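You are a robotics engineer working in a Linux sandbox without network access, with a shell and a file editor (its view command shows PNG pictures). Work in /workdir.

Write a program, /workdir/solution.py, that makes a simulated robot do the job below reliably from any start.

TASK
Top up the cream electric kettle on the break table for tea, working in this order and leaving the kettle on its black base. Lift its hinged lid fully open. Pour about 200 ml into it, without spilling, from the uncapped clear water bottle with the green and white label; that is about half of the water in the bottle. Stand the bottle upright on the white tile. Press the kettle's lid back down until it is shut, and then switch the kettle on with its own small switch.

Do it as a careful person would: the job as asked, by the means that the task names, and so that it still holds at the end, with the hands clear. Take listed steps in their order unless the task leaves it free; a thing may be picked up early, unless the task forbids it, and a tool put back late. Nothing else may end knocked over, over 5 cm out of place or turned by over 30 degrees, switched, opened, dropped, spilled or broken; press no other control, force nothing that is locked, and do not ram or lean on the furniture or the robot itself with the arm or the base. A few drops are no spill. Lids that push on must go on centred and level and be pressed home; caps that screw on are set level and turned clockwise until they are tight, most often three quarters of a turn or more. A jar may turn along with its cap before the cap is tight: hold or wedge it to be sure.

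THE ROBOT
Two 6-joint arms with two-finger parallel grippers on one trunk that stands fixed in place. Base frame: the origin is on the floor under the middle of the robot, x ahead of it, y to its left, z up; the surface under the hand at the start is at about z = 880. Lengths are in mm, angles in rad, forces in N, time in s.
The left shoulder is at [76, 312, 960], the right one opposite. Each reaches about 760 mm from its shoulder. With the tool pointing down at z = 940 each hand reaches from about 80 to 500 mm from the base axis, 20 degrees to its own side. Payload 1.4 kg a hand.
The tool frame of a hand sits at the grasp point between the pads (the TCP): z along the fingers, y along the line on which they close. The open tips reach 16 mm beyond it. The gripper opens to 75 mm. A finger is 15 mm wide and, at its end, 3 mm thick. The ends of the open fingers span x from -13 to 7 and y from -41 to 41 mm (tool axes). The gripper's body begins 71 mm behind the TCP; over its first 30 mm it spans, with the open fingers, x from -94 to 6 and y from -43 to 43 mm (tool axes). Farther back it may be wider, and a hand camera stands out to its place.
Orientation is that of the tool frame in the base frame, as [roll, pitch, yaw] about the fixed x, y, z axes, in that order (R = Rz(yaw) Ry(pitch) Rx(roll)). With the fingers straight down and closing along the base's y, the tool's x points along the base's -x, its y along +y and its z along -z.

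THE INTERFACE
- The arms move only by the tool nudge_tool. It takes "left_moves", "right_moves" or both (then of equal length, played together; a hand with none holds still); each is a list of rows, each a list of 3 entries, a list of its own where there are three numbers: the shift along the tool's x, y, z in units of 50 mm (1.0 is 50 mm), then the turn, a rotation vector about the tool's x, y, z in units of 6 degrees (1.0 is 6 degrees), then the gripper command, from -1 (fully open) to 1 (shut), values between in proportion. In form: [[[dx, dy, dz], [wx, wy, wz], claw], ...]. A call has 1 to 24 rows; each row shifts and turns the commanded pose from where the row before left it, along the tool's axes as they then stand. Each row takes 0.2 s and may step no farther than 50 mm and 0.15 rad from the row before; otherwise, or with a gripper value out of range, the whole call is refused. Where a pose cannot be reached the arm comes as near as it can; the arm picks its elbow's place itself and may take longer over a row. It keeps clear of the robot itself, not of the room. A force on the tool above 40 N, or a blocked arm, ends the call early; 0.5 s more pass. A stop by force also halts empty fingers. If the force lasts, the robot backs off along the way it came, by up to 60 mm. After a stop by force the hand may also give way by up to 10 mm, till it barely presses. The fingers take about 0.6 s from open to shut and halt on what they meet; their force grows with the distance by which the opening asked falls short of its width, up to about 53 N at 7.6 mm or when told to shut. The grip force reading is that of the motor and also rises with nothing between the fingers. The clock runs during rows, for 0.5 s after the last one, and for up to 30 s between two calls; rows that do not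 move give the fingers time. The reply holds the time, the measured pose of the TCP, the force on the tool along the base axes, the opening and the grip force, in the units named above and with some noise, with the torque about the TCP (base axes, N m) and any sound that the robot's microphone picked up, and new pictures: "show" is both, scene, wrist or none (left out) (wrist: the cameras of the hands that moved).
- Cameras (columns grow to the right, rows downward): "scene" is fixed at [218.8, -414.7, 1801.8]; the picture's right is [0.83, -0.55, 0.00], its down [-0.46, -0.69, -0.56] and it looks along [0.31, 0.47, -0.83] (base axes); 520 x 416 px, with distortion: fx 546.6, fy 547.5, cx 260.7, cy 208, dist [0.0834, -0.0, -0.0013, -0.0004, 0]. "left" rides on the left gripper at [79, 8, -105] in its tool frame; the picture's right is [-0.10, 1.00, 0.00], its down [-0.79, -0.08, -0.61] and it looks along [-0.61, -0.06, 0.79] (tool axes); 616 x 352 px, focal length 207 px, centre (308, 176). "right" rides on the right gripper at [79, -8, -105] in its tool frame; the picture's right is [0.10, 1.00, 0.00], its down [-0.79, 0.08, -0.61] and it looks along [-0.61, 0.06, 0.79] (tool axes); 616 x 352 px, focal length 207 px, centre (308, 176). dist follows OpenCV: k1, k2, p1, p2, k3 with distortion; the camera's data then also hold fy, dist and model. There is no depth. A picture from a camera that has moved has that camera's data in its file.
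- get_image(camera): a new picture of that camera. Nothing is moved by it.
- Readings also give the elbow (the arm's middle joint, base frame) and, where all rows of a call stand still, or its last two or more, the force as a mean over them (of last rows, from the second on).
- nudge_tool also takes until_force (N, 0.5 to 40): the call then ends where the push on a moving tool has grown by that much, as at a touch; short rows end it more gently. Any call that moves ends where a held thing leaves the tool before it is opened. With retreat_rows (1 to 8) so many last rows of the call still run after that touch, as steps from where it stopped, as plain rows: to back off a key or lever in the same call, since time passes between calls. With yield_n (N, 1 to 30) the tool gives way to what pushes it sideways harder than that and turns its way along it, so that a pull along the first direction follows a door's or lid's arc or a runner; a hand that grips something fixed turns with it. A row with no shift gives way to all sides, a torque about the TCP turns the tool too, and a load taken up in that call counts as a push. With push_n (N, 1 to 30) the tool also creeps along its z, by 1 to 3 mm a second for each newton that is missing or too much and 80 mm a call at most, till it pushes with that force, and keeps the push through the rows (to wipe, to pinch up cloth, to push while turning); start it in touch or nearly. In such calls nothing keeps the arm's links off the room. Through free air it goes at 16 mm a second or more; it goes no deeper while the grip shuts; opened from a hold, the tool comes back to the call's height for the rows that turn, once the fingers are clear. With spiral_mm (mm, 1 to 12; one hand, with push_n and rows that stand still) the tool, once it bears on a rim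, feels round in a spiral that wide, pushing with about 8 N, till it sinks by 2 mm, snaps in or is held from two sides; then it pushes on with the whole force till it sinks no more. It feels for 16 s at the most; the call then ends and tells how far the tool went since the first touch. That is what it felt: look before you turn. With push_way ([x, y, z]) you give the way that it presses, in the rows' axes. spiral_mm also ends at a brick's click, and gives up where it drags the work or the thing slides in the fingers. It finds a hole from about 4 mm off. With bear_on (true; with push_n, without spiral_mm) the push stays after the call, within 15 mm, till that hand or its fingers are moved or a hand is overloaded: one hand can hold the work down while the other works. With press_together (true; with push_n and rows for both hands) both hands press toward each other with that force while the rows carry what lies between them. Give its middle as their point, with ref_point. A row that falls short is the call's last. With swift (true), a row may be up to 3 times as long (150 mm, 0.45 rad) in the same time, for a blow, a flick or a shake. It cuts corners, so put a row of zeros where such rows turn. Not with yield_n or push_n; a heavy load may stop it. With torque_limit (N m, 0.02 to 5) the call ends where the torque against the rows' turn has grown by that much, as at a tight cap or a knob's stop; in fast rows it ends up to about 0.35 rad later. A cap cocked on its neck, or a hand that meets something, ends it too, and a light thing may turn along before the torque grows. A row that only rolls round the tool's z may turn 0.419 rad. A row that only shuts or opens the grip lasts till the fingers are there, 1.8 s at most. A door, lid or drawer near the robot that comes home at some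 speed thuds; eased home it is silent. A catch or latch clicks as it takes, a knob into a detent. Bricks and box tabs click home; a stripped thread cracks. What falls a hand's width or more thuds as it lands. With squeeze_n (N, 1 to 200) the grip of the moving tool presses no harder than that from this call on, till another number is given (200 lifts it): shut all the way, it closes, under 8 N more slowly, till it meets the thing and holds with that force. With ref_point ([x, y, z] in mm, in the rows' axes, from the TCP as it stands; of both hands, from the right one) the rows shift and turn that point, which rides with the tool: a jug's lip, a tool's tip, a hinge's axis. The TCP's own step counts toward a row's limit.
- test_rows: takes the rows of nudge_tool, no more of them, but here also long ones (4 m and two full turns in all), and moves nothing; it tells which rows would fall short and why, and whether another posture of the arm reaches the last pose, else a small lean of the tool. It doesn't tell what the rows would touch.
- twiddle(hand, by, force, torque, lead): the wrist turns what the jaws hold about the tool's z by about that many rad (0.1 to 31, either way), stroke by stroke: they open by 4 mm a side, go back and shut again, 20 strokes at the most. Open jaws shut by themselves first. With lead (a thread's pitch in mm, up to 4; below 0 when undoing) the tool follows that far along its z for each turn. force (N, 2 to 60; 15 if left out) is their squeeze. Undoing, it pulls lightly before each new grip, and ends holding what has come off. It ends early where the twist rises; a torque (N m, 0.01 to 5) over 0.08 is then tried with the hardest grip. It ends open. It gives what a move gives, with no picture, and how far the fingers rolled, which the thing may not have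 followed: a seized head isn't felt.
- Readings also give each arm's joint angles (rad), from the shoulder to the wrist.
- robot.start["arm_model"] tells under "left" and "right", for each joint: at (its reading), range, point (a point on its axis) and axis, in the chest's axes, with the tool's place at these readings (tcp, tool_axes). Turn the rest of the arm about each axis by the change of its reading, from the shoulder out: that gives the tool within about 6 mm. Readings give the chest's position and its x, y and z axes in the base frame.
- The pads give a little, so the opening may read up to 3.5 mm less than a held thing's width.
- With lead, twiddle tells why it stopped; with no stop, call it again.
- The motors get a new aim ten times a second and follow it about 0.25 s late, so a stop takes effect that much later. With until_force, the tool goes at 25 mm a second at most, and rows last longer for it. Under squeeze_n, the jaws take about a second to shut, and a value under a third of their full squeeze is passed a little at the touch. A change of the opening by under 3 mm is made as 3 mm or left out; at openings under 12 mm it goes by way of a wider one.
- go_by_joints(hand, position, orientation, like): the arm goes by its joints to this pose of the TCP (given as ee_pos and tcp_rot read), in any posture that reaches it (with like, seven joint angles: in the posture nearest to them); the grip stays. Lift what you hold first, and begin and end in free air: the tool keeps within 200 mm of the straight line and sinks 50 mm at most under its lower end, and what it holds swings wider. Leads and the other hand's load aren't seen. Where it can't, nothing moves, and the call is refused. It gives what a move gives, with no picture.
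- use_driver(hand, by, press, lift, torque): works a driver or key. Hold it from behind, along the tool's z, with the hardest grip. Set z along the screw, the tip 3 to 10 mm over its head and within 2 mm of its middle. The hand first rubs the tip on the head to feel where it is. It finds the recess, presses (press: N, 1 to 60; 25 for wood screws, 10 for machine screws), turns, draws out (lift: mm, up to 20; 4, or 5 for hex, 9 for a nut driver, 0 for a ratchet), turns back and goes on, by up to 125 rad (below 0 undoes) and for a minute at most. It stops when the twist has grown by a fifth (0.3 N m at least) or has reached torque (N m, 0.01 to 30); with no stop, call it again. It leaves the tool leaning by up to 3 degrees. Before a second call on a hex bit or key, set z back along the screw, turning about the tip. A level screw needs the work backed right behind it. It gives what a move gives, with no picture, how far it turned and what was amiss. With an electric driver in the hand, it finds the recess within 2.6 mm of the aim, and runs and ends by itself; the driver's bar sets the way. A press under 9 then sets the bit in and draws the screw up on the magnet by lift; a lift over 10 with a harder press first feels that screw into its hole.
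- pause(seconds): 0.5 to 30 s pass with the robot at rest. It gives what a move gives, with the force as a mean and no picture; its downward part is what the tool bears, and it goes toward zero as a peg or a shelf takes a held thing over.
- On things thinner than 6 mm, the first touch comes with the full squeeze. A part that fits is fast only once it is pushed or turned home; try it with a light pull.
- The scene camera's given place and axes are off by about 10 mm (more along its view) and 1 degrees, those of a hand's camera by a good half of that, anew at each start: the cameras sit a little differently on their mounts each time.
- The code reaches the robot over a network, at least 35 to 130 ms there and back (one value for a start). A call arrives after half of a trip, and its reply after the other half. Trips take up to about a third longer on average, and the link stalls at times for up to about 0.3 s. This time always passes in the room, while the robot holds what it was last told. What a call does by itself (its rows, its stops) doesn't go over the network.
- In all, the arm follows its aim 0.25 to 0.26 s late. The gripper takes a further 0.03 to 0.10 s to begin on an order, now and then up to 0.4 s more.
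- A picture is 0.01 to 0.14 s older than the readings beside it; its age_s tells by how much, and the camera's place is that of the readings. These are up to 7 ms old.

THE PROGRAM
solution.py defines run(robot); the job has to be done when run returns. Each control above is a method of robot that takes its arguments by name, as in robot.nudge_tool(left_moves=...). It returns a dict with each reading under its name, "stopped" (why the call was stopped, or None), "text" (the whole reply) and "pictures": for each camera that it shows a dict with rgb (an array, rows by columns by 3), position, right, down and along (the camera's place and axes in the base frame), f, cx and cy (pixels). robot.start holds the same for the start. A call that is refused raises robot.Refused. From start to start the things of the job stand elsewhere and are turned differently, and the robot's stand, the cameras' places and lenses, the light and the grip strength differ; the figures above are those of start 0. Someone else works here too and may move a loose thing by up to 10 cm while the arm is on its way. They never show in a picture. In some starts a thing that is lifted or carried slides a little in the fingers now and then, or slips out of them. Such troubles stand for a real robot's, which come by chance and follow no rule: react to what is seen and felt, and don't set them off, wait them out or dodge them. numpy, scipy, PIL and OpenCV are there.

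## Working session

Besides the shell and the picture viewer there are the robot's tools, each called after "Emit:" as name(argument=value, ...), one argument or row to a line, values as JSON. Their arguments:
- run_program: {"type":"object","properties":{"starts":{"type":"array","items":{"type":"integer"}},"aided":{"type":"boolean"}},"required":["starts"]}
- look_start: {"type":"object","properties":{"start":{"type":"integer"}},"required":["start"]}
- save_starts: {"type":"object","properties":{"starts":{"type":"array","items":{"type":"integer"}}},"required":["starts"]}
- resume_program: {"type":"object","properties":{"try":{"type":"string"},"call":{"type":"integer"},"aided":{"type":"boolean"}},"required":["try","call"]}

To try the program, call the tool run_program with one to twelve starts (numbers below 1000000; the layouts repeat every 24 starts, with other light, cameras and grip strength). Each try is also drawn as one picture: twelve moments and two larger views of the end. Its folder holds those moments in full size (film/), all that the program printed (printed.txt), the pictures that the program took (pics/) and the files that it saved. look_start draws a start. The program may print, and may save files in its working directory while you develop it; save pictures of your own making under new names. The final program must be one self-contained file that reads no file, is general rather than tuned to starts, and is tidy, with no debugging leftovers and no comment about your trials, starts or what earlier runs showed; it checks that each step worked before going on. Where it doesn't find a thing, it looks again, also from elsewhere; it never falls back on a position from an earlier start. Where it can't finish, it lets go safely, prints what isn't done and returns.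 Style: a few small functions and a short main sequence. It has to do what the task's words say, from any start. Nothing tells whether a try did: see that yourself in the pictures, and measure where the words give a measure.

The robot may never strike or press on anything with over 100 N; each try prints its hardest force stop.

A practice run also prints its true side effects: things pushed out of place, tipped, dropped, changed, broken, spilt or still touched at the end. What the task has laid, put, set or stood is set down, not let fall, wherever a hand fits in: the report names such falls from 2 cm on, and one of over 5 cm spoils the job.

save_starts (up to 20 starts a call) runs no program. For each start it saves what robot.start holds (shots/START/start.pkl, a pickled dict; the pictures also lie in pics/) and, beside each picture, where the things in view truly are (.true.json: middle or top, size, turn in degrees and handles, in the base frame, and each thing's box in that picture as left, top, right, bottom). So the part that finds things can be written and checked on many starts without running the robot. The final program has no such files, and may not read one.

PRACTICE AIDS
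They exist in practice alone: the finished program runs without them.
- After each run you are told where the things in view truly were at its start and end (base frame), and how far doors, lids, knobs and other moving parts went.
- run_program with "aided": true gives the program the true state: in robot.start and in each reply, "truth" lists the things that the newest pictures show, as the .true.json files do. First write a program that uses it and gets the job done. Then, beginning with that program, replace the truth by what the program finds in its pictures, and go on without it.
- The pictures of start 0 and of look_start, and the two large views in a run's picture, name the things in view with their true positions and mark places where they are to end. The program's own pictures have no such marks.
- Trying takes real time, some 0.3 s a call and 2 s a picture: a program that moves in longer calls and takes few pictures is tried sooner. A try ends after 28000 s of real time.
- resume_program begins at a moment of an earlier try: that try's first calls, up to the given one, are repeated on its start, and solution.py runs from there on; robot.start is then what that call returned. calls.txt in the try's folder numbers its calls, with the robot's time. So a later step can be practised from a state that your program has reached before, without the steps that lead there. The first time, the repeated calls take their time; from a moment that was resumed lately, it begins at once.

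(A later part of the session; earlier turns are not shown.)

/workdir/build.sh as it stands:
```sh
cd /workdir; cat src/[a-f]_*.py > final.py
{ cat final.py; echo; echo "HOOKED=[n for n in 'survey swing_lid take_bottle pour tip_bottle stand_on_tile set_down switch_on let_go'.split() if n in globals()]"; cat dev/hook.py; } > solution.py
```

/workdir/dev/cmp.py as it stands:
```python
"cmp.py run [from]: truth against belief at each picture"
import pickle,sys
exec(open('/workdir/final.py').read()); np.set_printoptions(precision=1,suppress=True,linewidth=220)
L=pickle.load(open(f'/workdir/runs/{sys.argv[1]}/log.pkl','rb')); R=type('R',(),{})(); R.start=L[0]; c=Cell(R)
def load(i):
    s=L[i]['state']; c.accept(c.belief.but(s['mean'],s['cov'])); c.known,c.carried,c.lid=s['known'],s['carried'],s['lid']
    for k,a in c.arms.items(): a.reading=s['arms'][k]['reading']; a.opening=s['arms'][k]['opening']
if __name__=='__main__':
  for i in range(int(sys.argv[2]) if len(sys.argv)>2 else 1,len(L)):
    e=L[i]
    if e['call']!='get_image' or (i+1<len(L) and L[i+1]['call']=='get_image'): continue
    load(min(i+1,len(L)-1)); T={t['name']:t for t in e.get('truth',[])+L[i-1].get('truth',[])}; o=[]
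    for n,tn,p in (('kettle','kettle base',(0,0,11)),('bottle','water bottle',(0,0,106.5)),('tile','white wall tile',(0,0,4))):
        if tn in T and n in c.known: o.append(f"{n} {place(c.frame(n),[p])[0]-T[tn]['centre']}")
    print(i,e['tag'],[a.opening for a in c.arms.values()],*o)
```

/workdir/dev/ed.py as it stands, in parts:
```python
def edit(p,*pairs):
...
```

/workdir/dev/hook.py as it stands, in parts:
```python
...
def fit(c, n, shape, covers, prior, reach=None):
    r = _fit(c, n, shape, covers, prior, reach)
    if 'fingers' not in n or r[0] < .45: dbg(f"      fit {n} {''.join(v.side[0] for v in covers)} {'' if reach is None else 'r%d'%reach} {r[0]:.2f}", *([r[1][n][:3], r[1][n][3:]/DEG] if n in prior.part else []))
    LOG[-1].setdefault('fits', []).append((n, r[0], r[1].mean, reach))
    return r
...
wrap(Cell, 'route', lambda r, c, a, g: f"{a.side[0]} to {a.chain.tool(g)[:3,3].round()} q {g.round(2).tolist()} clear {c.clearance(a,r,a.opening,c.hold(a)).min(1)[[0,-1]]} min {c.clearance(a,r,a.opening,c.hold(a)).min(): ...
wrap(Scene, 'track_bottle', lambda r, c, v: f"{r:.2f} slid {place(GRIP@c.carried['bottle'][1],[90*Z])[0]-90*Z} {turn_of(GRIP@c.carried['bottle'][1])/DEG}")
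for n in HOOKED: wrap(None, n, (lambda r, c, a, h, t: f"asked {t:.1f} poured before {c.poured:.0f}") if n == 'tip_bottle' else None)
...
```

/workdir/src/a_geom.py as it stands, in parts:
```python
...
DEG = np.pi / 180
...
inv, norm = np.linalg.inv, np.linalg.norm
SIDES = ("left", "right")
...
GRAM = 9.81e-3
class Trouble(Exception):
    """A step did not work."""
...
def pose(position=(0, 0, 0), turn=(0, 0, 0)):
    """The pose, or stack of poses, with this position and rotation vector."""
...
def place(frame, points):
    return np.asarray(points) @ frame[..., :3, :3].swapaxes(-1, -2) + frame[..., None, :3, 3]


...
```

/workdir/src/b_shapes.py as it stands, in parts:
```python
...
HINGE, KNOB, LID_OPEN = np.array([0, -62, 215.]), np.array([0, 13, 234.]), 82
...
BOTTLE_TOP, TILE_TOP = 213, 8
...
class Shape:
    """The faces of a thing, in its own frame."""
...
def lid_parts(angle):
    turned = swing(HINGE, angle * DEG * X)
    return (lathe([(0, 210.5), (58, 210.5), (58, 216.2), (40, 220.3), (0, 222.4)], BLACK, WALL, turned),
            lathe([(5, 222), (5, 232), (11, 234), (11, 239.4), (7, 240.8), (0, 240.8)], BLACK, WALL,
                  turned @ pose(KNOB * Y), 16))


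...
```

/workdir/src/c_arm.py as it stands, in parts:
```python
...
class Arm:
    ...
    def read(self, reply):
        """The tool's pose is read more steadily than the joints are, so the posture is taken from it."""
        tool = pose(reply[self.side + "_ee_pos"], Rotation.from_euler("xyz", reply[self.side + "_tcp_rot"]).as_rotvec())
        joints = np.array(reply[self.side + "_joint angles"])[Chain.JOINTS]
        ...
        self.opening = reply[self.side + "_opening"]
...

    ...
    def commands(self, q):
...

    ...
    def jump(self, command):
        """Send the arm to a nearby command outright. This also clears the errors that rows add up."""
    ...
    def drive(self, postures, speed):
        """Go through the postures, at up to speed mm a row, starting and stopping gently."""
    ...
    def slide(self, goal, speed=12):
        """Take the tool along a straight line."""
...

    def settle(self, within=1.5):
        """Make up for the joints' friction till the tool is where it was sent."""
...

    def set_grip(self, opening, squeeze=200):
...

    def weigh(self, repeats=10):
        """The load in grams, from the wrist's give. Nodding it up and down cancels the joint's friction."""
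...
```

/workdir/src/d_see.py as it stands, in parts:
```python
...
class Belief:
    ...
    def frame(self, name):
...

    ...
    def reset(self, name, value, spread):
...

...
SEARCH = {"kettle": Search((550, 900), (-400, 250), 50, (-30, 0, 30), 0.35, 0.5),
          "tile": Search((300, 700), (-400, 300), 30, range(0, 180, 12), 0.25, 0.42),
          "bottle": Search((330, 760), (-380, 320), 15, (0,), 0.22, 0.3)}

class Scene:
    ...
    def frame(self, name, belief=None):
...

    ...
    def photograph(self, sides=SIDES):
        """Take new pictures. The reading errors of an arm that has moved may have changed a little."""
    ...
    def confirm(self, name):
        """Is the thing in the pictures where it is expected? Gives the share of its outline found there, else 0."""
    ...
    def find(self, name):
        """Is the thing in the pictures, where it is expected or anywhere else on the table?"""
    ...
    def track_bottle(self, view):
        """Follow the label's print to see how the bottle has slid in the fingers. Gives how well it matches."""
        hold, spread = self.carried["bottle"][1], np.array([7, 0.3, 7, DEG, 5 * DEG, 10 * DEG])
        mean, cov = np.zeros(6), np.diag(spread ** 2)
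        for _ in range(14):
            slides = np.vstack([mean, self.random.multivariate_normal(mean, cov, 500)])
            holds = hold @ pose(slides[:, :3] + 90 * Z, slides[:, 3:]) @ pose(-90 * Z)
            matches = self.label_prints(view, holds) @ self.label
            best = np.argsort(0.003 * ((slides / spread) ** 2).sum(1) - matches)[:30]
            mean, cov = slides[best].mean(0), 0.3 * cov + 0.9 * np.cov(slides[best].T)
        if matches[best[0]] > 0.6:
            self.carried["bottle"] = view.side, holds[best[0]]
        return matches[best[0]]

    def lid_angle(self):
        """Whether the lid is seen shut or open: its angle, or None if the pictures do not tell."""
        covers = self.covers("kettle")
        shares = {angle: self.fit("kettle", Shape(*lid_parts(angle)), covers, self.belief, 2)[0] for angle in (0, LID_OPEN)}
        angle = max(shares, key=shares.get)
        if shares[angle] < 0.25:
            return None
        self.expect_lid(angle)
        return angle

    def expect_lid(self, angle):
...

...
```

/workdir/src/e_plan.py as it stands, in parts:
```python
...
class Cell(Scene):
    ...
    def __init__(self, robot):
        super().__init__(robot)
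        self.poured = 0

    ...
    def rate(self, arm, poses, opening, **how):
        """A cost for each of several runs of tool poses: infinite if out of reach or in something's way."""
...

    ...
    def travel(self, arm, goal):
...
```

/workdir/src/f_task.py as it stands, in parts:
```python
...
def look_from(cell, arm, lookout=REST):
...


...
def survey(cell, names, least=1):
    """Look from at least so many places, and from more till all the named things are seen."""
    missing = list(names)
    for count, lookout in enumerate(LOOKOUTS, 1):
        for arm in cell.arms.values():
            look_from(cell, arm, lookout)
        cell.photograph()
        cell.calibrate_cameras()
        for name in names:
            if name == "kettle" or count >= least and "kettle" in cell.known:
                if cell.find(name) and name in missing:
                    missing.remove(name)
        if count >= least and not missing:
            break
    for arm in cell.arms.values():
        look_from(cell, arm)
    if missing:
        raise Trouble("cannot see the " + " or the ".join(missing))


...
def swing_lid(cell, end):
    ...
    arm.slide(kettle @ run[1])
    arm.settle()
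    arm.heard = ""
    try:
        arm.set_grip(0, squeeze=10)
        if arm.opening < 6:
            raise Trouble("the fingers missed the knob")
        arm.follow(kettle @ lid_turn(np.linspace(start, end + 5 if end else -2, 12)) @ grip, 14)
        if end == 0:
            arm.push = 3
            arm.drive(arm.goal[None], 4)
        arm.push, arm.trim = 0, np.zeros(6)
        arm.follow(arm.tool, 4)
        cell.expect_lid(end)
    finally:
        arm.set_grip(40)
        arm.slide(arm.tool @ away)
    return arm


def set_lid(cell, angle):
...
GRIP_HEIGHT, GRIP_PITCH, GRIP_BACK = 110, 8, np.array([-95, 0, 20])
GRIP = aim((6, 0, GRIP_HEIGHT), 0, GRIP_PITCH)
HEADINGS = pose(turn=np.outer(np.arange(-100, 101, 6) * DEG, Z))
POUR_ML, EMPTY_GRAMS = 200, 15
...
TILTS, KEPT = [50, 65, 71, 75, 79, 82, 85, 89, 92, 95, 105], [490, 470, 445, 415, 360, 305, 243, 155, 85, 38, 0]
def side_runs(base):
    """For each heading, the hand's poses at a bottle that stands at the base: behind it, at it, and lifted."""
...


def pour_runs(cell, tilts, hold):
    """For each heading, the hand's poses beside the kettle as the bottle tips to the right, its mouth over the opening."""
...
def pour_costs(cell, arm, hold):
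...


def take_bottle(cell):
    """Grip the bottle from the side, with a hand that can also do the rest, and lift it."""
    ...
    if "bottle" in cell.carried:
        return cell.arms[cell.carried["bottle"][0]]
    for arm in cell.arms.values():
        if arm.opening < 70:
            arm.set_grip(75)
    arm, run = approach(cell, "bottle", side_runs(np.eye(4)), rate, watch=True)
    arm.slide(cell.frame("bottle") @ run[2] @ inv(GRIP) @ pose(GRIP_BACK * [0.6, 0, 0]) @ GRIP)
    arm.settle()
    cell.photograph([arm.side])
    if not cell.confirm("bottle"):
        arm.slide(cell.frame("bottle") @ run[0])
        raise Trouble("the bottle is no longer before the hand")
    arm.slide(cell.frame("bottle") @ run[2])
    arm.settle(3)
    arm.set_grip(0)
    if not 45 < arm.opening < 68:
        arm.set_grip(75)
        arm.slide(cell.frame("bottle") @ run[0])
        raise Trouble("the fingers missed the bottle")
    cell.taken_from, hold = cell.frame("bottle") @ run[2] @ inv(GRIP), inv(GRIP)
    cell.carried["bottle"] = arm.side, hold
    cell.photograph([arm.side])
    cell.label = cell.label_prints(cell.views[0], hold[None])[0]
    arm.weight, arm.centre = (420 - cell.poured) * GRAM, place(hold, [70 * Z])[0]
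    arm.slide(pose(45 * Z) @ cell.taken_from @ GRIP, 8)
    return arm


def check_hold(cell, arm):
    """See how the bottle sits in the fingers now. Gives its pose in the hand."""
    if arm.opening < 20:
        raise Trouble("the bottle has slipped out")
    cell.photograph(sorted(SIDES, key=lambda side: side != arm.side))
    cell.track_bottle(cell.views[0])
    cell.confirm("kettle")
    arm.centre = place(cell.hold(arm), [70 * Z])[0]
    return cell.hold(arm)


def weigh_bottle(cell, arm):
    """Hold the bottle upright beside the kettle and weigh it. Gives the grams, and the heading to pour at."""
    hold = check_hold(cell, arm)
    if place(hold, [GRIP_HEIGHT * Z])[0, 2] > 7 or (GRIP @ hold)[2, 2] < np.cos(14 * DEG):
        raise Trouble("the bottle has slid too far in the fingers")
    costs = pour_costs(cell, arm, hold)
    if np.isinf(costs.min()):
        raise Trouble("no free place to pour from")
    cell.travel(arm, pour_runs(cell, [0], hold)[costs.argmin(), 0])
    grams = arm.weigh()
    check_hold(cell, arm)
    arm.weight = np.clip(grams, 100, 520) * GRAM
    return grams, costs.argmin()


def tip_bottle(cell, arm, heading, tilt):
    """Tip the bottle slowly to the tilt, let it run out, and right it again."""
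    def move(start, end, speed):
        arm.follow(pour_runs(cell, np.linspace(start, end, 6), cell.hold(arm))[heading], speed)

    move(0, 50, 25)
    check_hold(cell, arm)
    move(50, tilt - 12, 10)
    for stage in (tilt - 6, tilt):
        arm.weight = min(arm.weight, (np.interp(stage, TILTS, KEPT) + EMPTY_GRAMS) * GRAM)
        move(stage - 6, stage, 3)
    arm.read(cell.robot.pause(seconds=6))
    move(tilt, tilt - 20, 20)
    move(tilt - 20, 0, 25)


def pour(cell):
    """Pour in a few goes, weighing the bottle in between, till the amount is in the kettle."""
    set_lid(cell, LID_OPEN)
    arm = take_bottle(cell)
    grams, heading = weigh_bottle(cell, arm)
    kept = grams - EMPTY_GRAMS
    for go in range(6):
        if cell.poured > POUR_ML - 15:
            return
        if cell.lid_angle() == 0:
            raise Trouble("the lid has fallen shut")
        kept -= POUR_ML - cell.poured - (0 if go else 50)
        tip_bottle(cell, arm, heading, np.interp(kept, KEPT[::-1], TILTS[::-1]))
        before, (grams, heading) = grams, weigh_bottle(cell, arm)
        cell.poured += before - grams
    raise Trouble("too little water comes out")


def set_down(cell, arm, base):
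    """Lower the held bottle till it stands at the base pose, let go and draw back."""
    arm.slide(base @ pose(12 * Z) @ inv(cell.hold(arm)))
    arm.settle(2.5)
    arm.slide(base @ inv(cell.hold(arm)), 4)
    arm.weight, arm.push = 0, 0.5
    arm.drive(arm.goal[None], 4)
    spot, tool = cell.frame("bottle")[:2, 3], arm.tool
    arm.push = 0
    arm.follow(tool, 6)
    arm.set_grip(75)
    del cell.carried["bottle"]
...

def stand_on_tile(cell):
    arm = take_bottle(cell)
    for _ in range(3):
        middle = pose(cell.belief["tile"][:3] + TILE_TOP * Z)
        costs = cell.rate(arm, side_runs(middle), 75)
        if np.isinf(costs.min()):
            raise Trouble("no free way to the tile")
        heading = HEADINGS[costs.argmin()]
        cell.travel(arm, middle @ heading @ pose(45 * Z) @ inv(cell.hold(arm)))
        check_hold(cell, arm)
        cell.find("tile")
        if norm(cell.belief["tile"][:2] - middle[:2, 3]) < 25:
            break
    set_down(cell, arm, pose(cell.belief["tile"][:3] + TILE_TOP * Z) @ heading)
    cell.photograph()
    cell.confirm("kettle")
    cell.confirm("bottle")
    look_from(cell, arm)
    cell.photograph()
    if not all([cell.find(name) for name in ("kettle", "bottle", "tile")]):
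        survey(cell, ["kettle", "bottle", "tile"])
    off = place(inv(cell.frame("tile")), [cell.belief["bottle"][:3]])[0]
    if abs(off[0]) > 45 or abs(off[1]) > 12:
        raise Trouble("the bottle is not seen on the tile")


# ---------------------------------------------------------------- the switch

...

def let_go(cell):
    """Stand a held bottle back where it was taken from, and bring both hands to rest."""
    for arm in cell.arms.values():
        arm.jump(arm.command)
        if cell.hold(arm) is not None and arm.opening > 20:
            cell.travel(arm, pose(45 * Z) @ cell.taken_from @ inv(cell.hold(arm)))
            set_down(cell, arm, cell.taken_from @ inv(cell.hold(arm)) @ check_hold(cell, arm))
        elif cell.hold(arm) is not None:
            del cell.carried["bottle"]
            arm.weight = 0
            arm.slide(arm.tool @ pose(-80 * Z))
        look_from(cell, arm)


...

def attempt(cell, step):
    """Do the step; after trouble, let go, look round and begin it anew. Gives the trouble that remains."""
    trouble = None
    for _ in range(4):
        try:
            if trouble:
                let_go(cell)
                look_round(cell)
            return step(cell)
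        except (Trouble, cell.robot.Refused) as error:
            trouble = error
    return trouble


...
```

```bash
cd /workdir; sed -n 63,98p runs/014_start12/dbg.txt | cut -c1-170; python3 dev/cmp.py 014_start12 | head -14; python3 - <<'E'
import pickle
L=pickle.load(open('runs/014_start12/log.pkl','rb'))
for i in range(50,78):
    if L[i]['call']=='get_image': print(i,L[i]['kw'],[(t['name'],t['centre']) for t in L[i]['truth'] if 'bottle' in t['name'] or 'kettle' in t['name']])
E
```

```text
== take_bottle call 52 real 77
  52 set_grip 74.9
  52 route r to [ 528.  -84. 1011.] q [0.17, 0.37, 1.89, -0.43, 0.57, -0.22] clear [149.1  35.5] min 35
      fit kettle lr  0.53 [ 693.8 -162.2  880.6] [ 0.   0.  -1.8]
      fit bottle lr  0.28 [558.9  -6.1 882. ] [0. 0. 0.]
      fit bottle lr r5 0.27 [555.7  -6.4 881.7] [0. 0. 0.]
      fit bottle lr r5 0.15 [ 406.  -106.7  878.8] [0. 0. 0.]
      fit bottle lr r5 0.12 [372.7 162.9 882.8] [0. 0. 0.]
      fit bottle lr r5 0.13 [389.5 -87.9 878.8] [0. 0. 0.]
  56 find bottle True [558.9  -6.1 882. ] [0. 0. 0.]
  57 follow r p [538. -56. 994.] err [-2.  -2.3  2.1] rot [-0.4 -0.1  0.2]
  59 settle r p [540. -53. 993.] err [ 0.5 -0.   1.4] rot [ 0.1 -0.3 -0.1]
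      fit bottle r  0.20 [558.1  -6.6 882.2] [0. 0. 0.]
  61 follow r p [ 529.  -85. 1005.] err [ 3.   3.5 -7.3] rot [ 0.2  0.7 -0.2]
TROUBLE 62 the bottle is no longer before the hand
== let_go call 62 real 90
  62 route l to [ 270.  170. 1185.] q [0.57, -0.28, 1.29, 1.42, 1.6, 0.03] clear [217.9 218. ] min 218
  65 route r to [ 270. -170. 1185.] q [0.66, -0.26, 1.27, 1.45, 1.8, 0.27] clear [ 28.9 153.4] min 29
== survey call 68 real 98
  67 route l to [ 280.  170. 1190.] q [0.53, -0.43, 1.49, 1.18, 1.57, -0.0] clear [190.5 198.2] min 191
  69 route r to [ 280. -170. 1190.] q [0.68, -0.41, 1.47, 1.21, 1.86, 0.23] clear [154.3 152. ] min 152
      fit kettle lr  0.74 [ 693.9 -165.8  881. ] [-0.  0. -2.]
  73 find kettle True [ 693.9 -165.8  881. ] [-0.  0. -2.]
      fit tile lr  0.55 [ 483.1 -190.8  881. ] [0.  0.  4.6]
  73 find tile True [ 483.1 -190.8  881. ] [0.  0.  4.6]
      fit bottle lr  0.34 [558.8  -6.4 882.4] [0. 0. 0.]
  73 find bottle True [558.8  -6.4 882.4] [0. 0. 0.]
  73 route l to [ 270.  170. 1185.] q [0.57, -0.28, 1.29, 1.42, 1.6, 0.03] clear [203.2 198.5] min 198
  75 route r to [ 270. -170. 1185.] q [0.66, -0.26, 1.27, 1.45, 1.8, 0.27] clear [151.  153.9] min 151
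      fit kettle lr r2 0.05 [ 693.9 -166.   881. ] [-0.  0. -2.]
      fit kettle lr r2 0.06 [ 693.9 -166.   881. ] [-0.  0. -2.]
  77 lid_angle None
== pour call 78 real 105
      fit kettle lr r2 0.05 [ 693.9 -166.   881. ] [-0.  0. -2.]
      fit kettle lr r2 0.06 [ 693.9 -166.   881. ] [-0.  0. -2.]
  77 lid_angle None
8 survey [74.9, 74.9]
14 survey [74.9, 74.9]
20 survey [74.9, 74.9]
26 survey [74.9, 74.9] bottle [-18.9   0.8   0.9] tile [-26.1   1.4  -0. ]
33 swing_lid [74.9, 74.9] kettle [-26.5  -8.6   0.1] bottle [-21.   -2.9   0.8] tile [-28.8  -2.6   0.1]
51 swing_lid [74.9, 39.7] bottle [-20.9  -3.    1. ] tile [-28.9  -2.5   0.2]
56 take_bottle [74.9, 74.9] kettle [-26.  -13.3   0.8] bottle [-23.1  -7.1   2.5] tile [-28.9  -6.3   0.7]
60 take_bottle [74.9, 74.9] kettle [-26.  -13.3   0.8] bottle [-23.1  -7.1   2.5] tile [-28.9  -6.3   0.7]
73 survey [74.9, 74.9] bottle [-23.2  -7.4   2.9] tile [-29.   -6.7   1. ]
89 survey [74.9, 74.9] bottle [-23.5  -7.    3.2] tile [-29.2  -6.4   1.2]
105 survey [74.9, 74.9] bottle [-23.6  -6.8   3.4] tile [-29.5  -6.4   1.3]
50 {'camera': 'left'} [('kettle lid', [721.0, -205.0, 1152.0]), ('water bottle', [582.0, 1.0, 986.0]), ('kettle', [720.0, -184.0, 994.0]), ('kettle switch', [624.0, -208.0, 918.0])]
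51 {'camera': 'right'} [('kettle lid', [721.0, -205.0, 1152.0]), ('water bottle', [582.0, 1.0, 986.0]), ('kettle', [720.0, -184.0, 994.0]), ('kettle switch', [624.0, -208.0, 918.0])]
55 {'camera': 'left'} [('kettle lid', [721.0, -205.0, 1152.0]), ('water bottle', [582.0, 1.0, 986.0]), ('kettle', [720.0, -184.0, 994.0]), ('kettle switch', [624.0, -208.0, 918.0]), ('kettle base', [720.0, -152.0, 891.0]), ('kettle cord', [849.0, -94.0, 919.0]), ('kettle plug', [878.0, -60.0, 1050.0])]
56 {'camera': 'right'} [('kettle lid', [721.0, -205.0, 1152.0]), ('water bottle', [582.0, 1.0, 986.0]), ('kettle', [720.0, -184.0, 994.0]), ('kettle switch', [624.0, -208.0, 918.0]), ('kettle base', [720.0, -152.0, 891.0]), ('kettle cord', [849.0, -94.0, 919.0]), ('kettle plug', [878.0, -60.0, 1050.0])]
60 {'camera': 'right'} [('kettle lid', [721.0, -205.0, 1152.0]), ('water bottle', [582.0, 1.0, 986.0]), ('kettle', [720.0, -184.0, 994.0]), ('kettle switch', [624.0, -208.0, 918.0]), ('kettle base', [720.0, -152.0, 891.0]), ('kettle cord', [849.0, -94.0, 919.0]), ('kettle plug', [878.0, -60.0, 1050.0])]
72 {'camera': 'left'} [('kettle lid', [721.0, -205.0, 1152.0]), ('water bottle', [582.0, 1.0, 986.0]), ('kettle', [720.0, -184.0, 994.0]), ('kettle switch', [624.0, -208.0, 918.0])]
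73 {'camera': 'right'} [('kettle lid', [721.0, -205.0, 1152.0]), ('water bottle', [582.0, 1.0, 986.0]), ('kettle', [720.0, -184.0, 994.0]), ('kettle switch', [624.0, -208.0, 918.0])]
```

```bash
cd /workdir; python3 dev/ov3.py v/a.png 2 1.3 014_start12:76:kettle+bottle 014_start12:77:kettle+bottle 014_start12:55:kettle+bottle 014_start12:56:kettle+bottle 014_start12:60:kettle+bottle 014_start12:60:
```

```text
Traceback (most recent call last):
  File "/workdir/dev/ov3.py", line 6, in <module>
    load(i if t[2].endswith('-') else min(j,len(L)-1)); side=L[i]['kw']['camera']; c.expect_lid(c.lid)
                                                             ~~~~~~~~~~^^^^^^^^^^
KeyError: 'camera'
```

View /workdir/v/a.png

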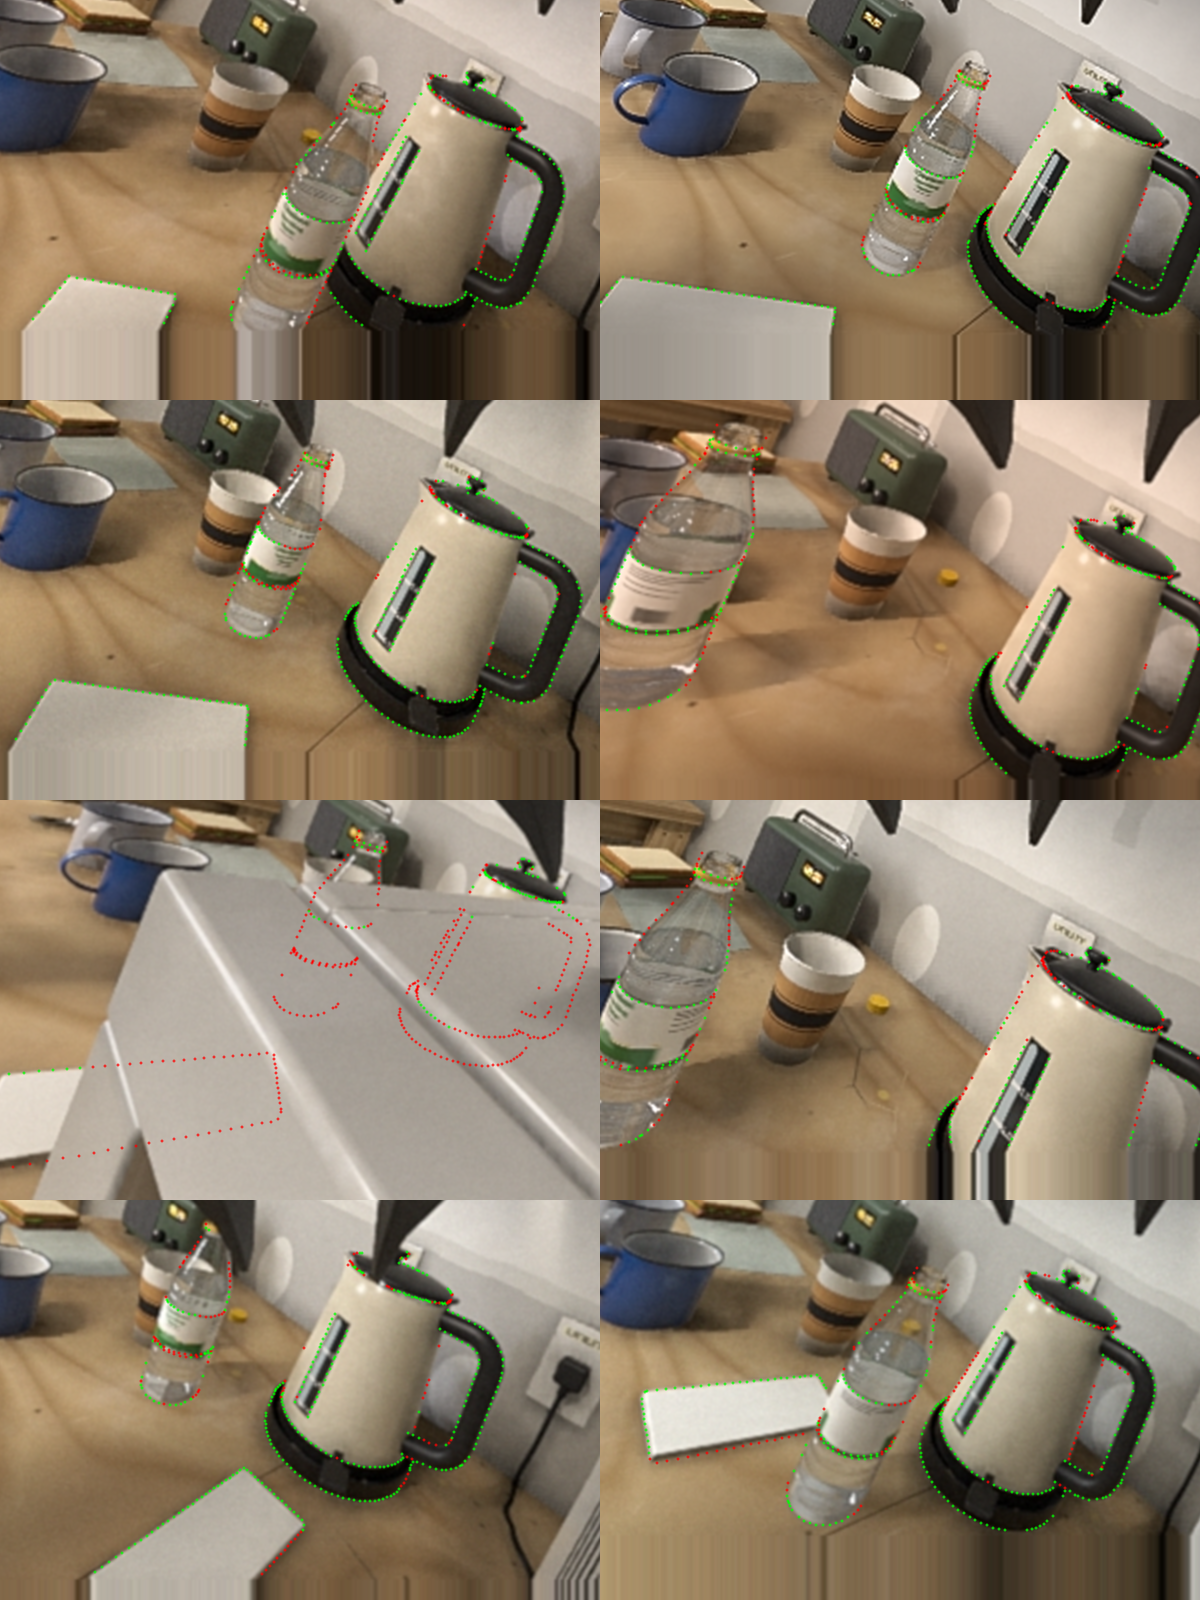

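```bash
cd /workdir; python3 dev/ov3.py v/a.png 2 1.3 014_start12:55:kettle+bottle 014_start12:56:kettle+bottle 014_start12:60:kettle+bottle 014_start12:60:
```

```text
(no output)
```

View /workdir/v/a.png

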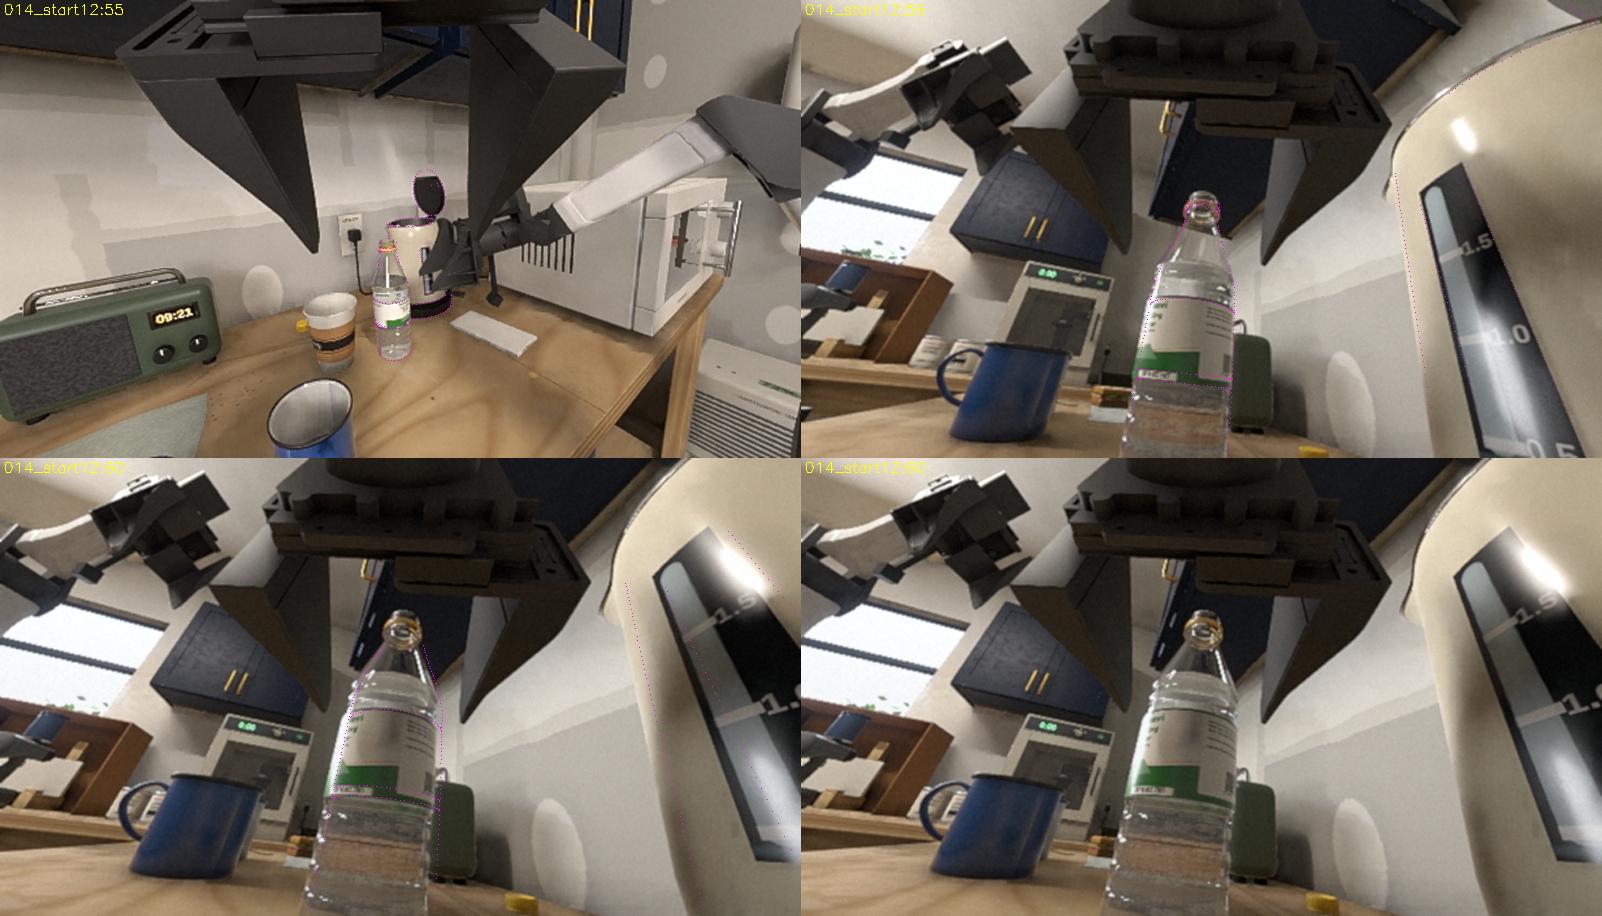

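```bash
cd /workdir; cat dev/ed.py; cat > /tmp/e1.py <<'E'
import sys; sys.path.insert(0,'/workdir/dev')
from ed import edit
edit('d_see.py',
 ('''Gives how well it matches."""''','''Is it recognised?"""'''),
 ('''        if matches[best[0]] > 0.6:
            self.carried["bottle"] = view.side, holds[best[0]]
        return matches[best[0]]
''','''        self.match = matches[best[0]]
        if matches[best[0]] > 0.6:
            self.carried["bottle"] = view.side, holds[best[0]]
        return matches[best[0]] > 0.6
'''),
 ('''        shares = {angle: self.fit("kettle", Shape(*lid_parts(angle)), covers, self.belief, 2)[0] for angle in (0, LID_OPEN)}
        angle = max(shares, key=shares.get)
        if shares[angle] < 0.25:
            return None
        self.expect_lid(angle)
        return angle
''','''        for angle in (LID_OPEN, 0):
            if self.fit("kettle", Shape(*lid_parts(angle)), covers, self.belief, 2)[0] > 0.22:
                self.expect_lid(angle)
                return angle
'''),
 ('(0,), 0.22, 0.3)','(0,), 0.17, 0.3)'))
edit('e_plan.py',('self.poured = 0','self.poured, self.full, self.stand = 0, None, None'))
edit('f_task.py',
 ('''        if end == 0:
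            arm.push = 3
            arm.drive(arm.goal[None], 4)
''','''        for arm.push in () if end else (3, 6, 9):
            arm.drive(arm.goal[None], 4)
            if "click" in arm.heard:
                break
'''),
 ('''        cell.photograph()
        cell.confirm("kettle")
    if cell.lid_angle() != angle:
''','''    cell.photograph()
    cell.confirm("kettle")
    if cell.lid_angle() != angle:
'''),
 ('''    cell.photograph([arm.side])
    if not cell.confirm("bottle"):
''','''    cell.photograph()
    cell.confirm("kettle")
    if not cell.confirm("bottle"):
'''),
 ('cell.taken_from, hold = ','cell.stand, hold = '),
 ('arm.slide(pose(45 * Z) @ cell.taken_from @ GRIP, 8)','arm.slide(pose(45 * Z) @ cell.stand @ GRIP, 8)'),
 (('def check_hold','def tip_bottle'),'''def check_hold(cell, arm):
    """See how the bottle sits in the fingers now. Gives its pose in the hand."""
    cell.photograph(sorted(SIDES, key=lambda side: side != arm.side))
    if arm.opening < 52 or not cell.track_bottle(cell.views[0]):
        raise Trouble("the bottle has slipped")
    cell.confirm("kettle")
    hold = cell.hold(arm)
    arm.centre = place(hold, [70 * Z])[0]
    if place(hold, [GRIP_HEIGHT * Z])[0, 2] > 7 or (GRIP @ hold)[2, 2] < np.cos(14 * DEG):
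        raise Trouble("the bottle has slid too far in the fingers")
    return hold


def weigh_bottle(cell, arm):
    """Hold the bottle upright beside the kettle and weigh it. Gives the heading to pour at."""
    hold = check_hold(cell, arm)
    costs = pour_costs(cell, arm, hold)
    if np.isinf(costs.min()):
        raise Trouble("no free place to pour from")
    cell.travel(arm, pour_runs(cell, [0], hold)[costs.argmin(), 0])
    grams = arm.weigh()
    check_hold(cell, arm)
    arm.weight, cell.full = np.clip(grams, 100, 520) * GRAM, cell.full or grams
    cell.poured = cell.full - grams
    return costs.argmin()


'''),
 (('    move(0, 50, 25)','def stand_on_tile'),'''    move(0, 50, 25)
    try:
        check_hold(cell, arm)
        move(50, tilt - 12, 10)
        for stage in (tilt - 6, tilt):
            arm.weight = min(arm.weight, (np.interp(stage, TILTS, KEPT) + EMPTY_GRAMS) * GRAM)
            move(stage - 6, stage, 3)
        arm.read(cell.robot.pause(seconds=6))
    finally:
        move(np.arccos(cell.frame("bottle")[2, 2]) / DEG, 50, 20)
        move(50, 0, 25)


def pour(cell):
    """Pour in a few goes, weighing the bottle in between, till the amount is in the kettle."""
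    set_lid(cell, LID_OPEN)
    arm = take_bottle(cell)
    heading = weigh_bottle(cell, arm)
    kept = cell.full - cell.poured - EMPTY_GRAMS
    for _ in range(6):
        missing = POUR_ML - cell.poured
        if missing < 15:
            return
        if cell.lid_angle() == 0:
            raise Trouble("the lid has fallen shut")
        kept -= missing - 50 if missing > 160 else missing
        tip_bottle(cell, arm, heading, np.interp(kept, KEPT[::-1], TILTS[::-1]))
        heading = weigh_bottle(cell, arm)
    raise Trouble("too little water comes out")


def set_down(cell, arm):
    """Lower the held bottle till it stands at its place, let go and draw back."""
    try:
        arm.slide(cell.stand @ pose(12 * Z) @ inv(cell.hold(arm)))
        arm.settle(2.5)
        arm.slide(cell.stand @ inv(cell.hold(arm)), 4)
        arm.weight, arm.push = 0, 0.5
        arm.drive(arm.goal[None], 4)
    finally:
        release(cell, arm)


def release(cell, arm):
    spot, tool = cell.frame("bottle")[:2, 3], arm.tool
    del cell.carried["bottle"]
    cell.belief = cell.belief.reset("bottle", [*spot, cell.stand[2, 3], 0, 0, 0], [6, 6, 3, 0, 0, 0])
    arm.weight, arm.push = 0, 0
    arm.jump(arm.commands(arm.posture))
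    arm.goal = arm.posture
    arm.set_grip(75)
    arm.slide(pose(GRIP_BACK[0] * tool[:3, 2] * [1, 1, 0] + GRIP_BACK[2] * Z) @ tool)


'''),
 (('def stand_on_tile','# ---------------------------------------------------------------- the switch'),'''def carry_to_tile(cell, arm):
    for _ in range(3):
        middle = pose(cell.belief["tile"][:3] + TILE_TOP * Z)
        costs = cell.rate(arm, side_runs(middle), 75)
        if np.isinf(costs.min()):
            raise Trouble("no free way to the tile")
        cell.travel(arm, middle @ HEADINGS[costs.argmin()] @ pose(40 * Z) @ inv(cell.hold(arm)))
        cell.stand = middle @ HEADINGS[costs.argmin()]
        check_hold(cell, arm)
        if not cell.find("tile"):
            raise Trouble("cannot see the tile")
        if norm(cell.belief["tile"][:2] - middle[:2, 3]) < 25:
            break
    cell.stand[:3, 3] = cell.belief["tile"][:3] + TILE_TOP * Z


def is_on_tile(cell):
    off = place(inv(cell.frame("tile")), [cell.belief["bottle"][:3]])[0]
    return "bottle" not in cell.carried and abs(off[0]) < 45 and abs(off[1]) < 12


def stand_on_tile(cell):
    if is_on_tile(cell):
        return
    arm = take_bottle(cell)
    carry_to_tile(cell, arm)
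    set_down(cell, arm)
    cell.photograph()
    cell.confirm("kettle")
    cell.confirm("bottle")
    look_from(cell, arm)
    cell.photograph()
    if not all([cell.find(name) for name in SEARCH]):
        survey(cell, list(SEARCH))
    if not is_on_tile(cell):
        raise Trouble("the bottle is not seen on the tile")


'''),
 (('def let_go','def attempt'),'''def put_back(cell, arm):
    """Stand the held bottle down. The opening tells how far up the bottle the fingers have slid."""
    if arm.opening < 15:
        return release(cell, arm)
    if arm.opening < 52:
        height = np.interp(arm.opening, [25, 34, 47, 59], [188, 170, 152, 128])
        cell.carried["bottle"] = arm.side, inv(GRIP) @ pose((GRIP_HEIGHT - height) * Z)
    arm.jump(arm.command)
    if norm((cell.frame("bottle") - cell.stand)[:3, 3]) > 60:
        cell.travel(arm, pose(40 * Z) @ cell.stand @ inv(cell.hold(arm)))
    set_down(cell, arm)


def let_go(cell):
    """Stand a held bottle down and bring both hands to rest."""
    if "bottle" in cell.carried:
        put_back(cell, cell.arms[cell.carried["bottle"][0]])
    for arm in cell.arms.values():
        arm.jump(arm.command)
        look_from(cell, arm)


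def look_round(cell):
    survey(cell, list(SEARCH), 1 if cell.known >= set(SEARCH) else 4)
    cell.photograph()
    cell.confirm("kettle")
    cell.lid_angle()


'''))
E
python3 /tmp/e1.py; sed -i 's/lambda r, c, v: f"{r:.2f} slid/lambda r, c, v: f"{c.match:.2f} slid/' dev/hook.py; sed -i "s/set_down switch_on let_go/set_down switch_on let_go put_back/" build.sh; sh build.sh; python3 -c "import final"; sed -n '/^def tip_bottle/,/^def pour(/p' src/f_task.py
```

```text
def edit(p,*pairs):
    p='/workdir/src/'+p; s=open(p).read()
    for a,b in pairs:
        if isinstance(a,tuple):
            i=s.index(a[0]); j=s.index(a[1],i) if a[1] else len(s); s=s[:i]+b+s[j:]
        else:
            assert s.count(a)==1,(p,a,s.count(a)); s=s.replace(a,b)
    open(p,'w').write(s)
def tip_bottle(cell, arm, heading, tilt):
    """Tip the bottle slowly to the tilt, let it run out, and right it again."""
    def move(start, end, speed):
        arm.follow(pour_runs(cell, np.linspace(start, end, 6), cell.hold(arm))[heading], speed)

    move(0, 50, 25)
    try:
        check_hold(cell, arm)
        move(50, tilt - 12, 10)
        for stage in (tilt - 6, tilt):
            arm.weight = min(arm.weight, (np.interp(stage, TILTS, KEPT) + EMPTY_GRAMS) * GRAM)
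            move(stage - 6, stage, 3)
        arm.read(cell.robot.pause(seconds=6))
    finally:
        move(np.arccos(cell.frame("bottle")[2, 2]) / DEG, 50, 20)
        move(50, 0, 25)


def pour(cell):
```

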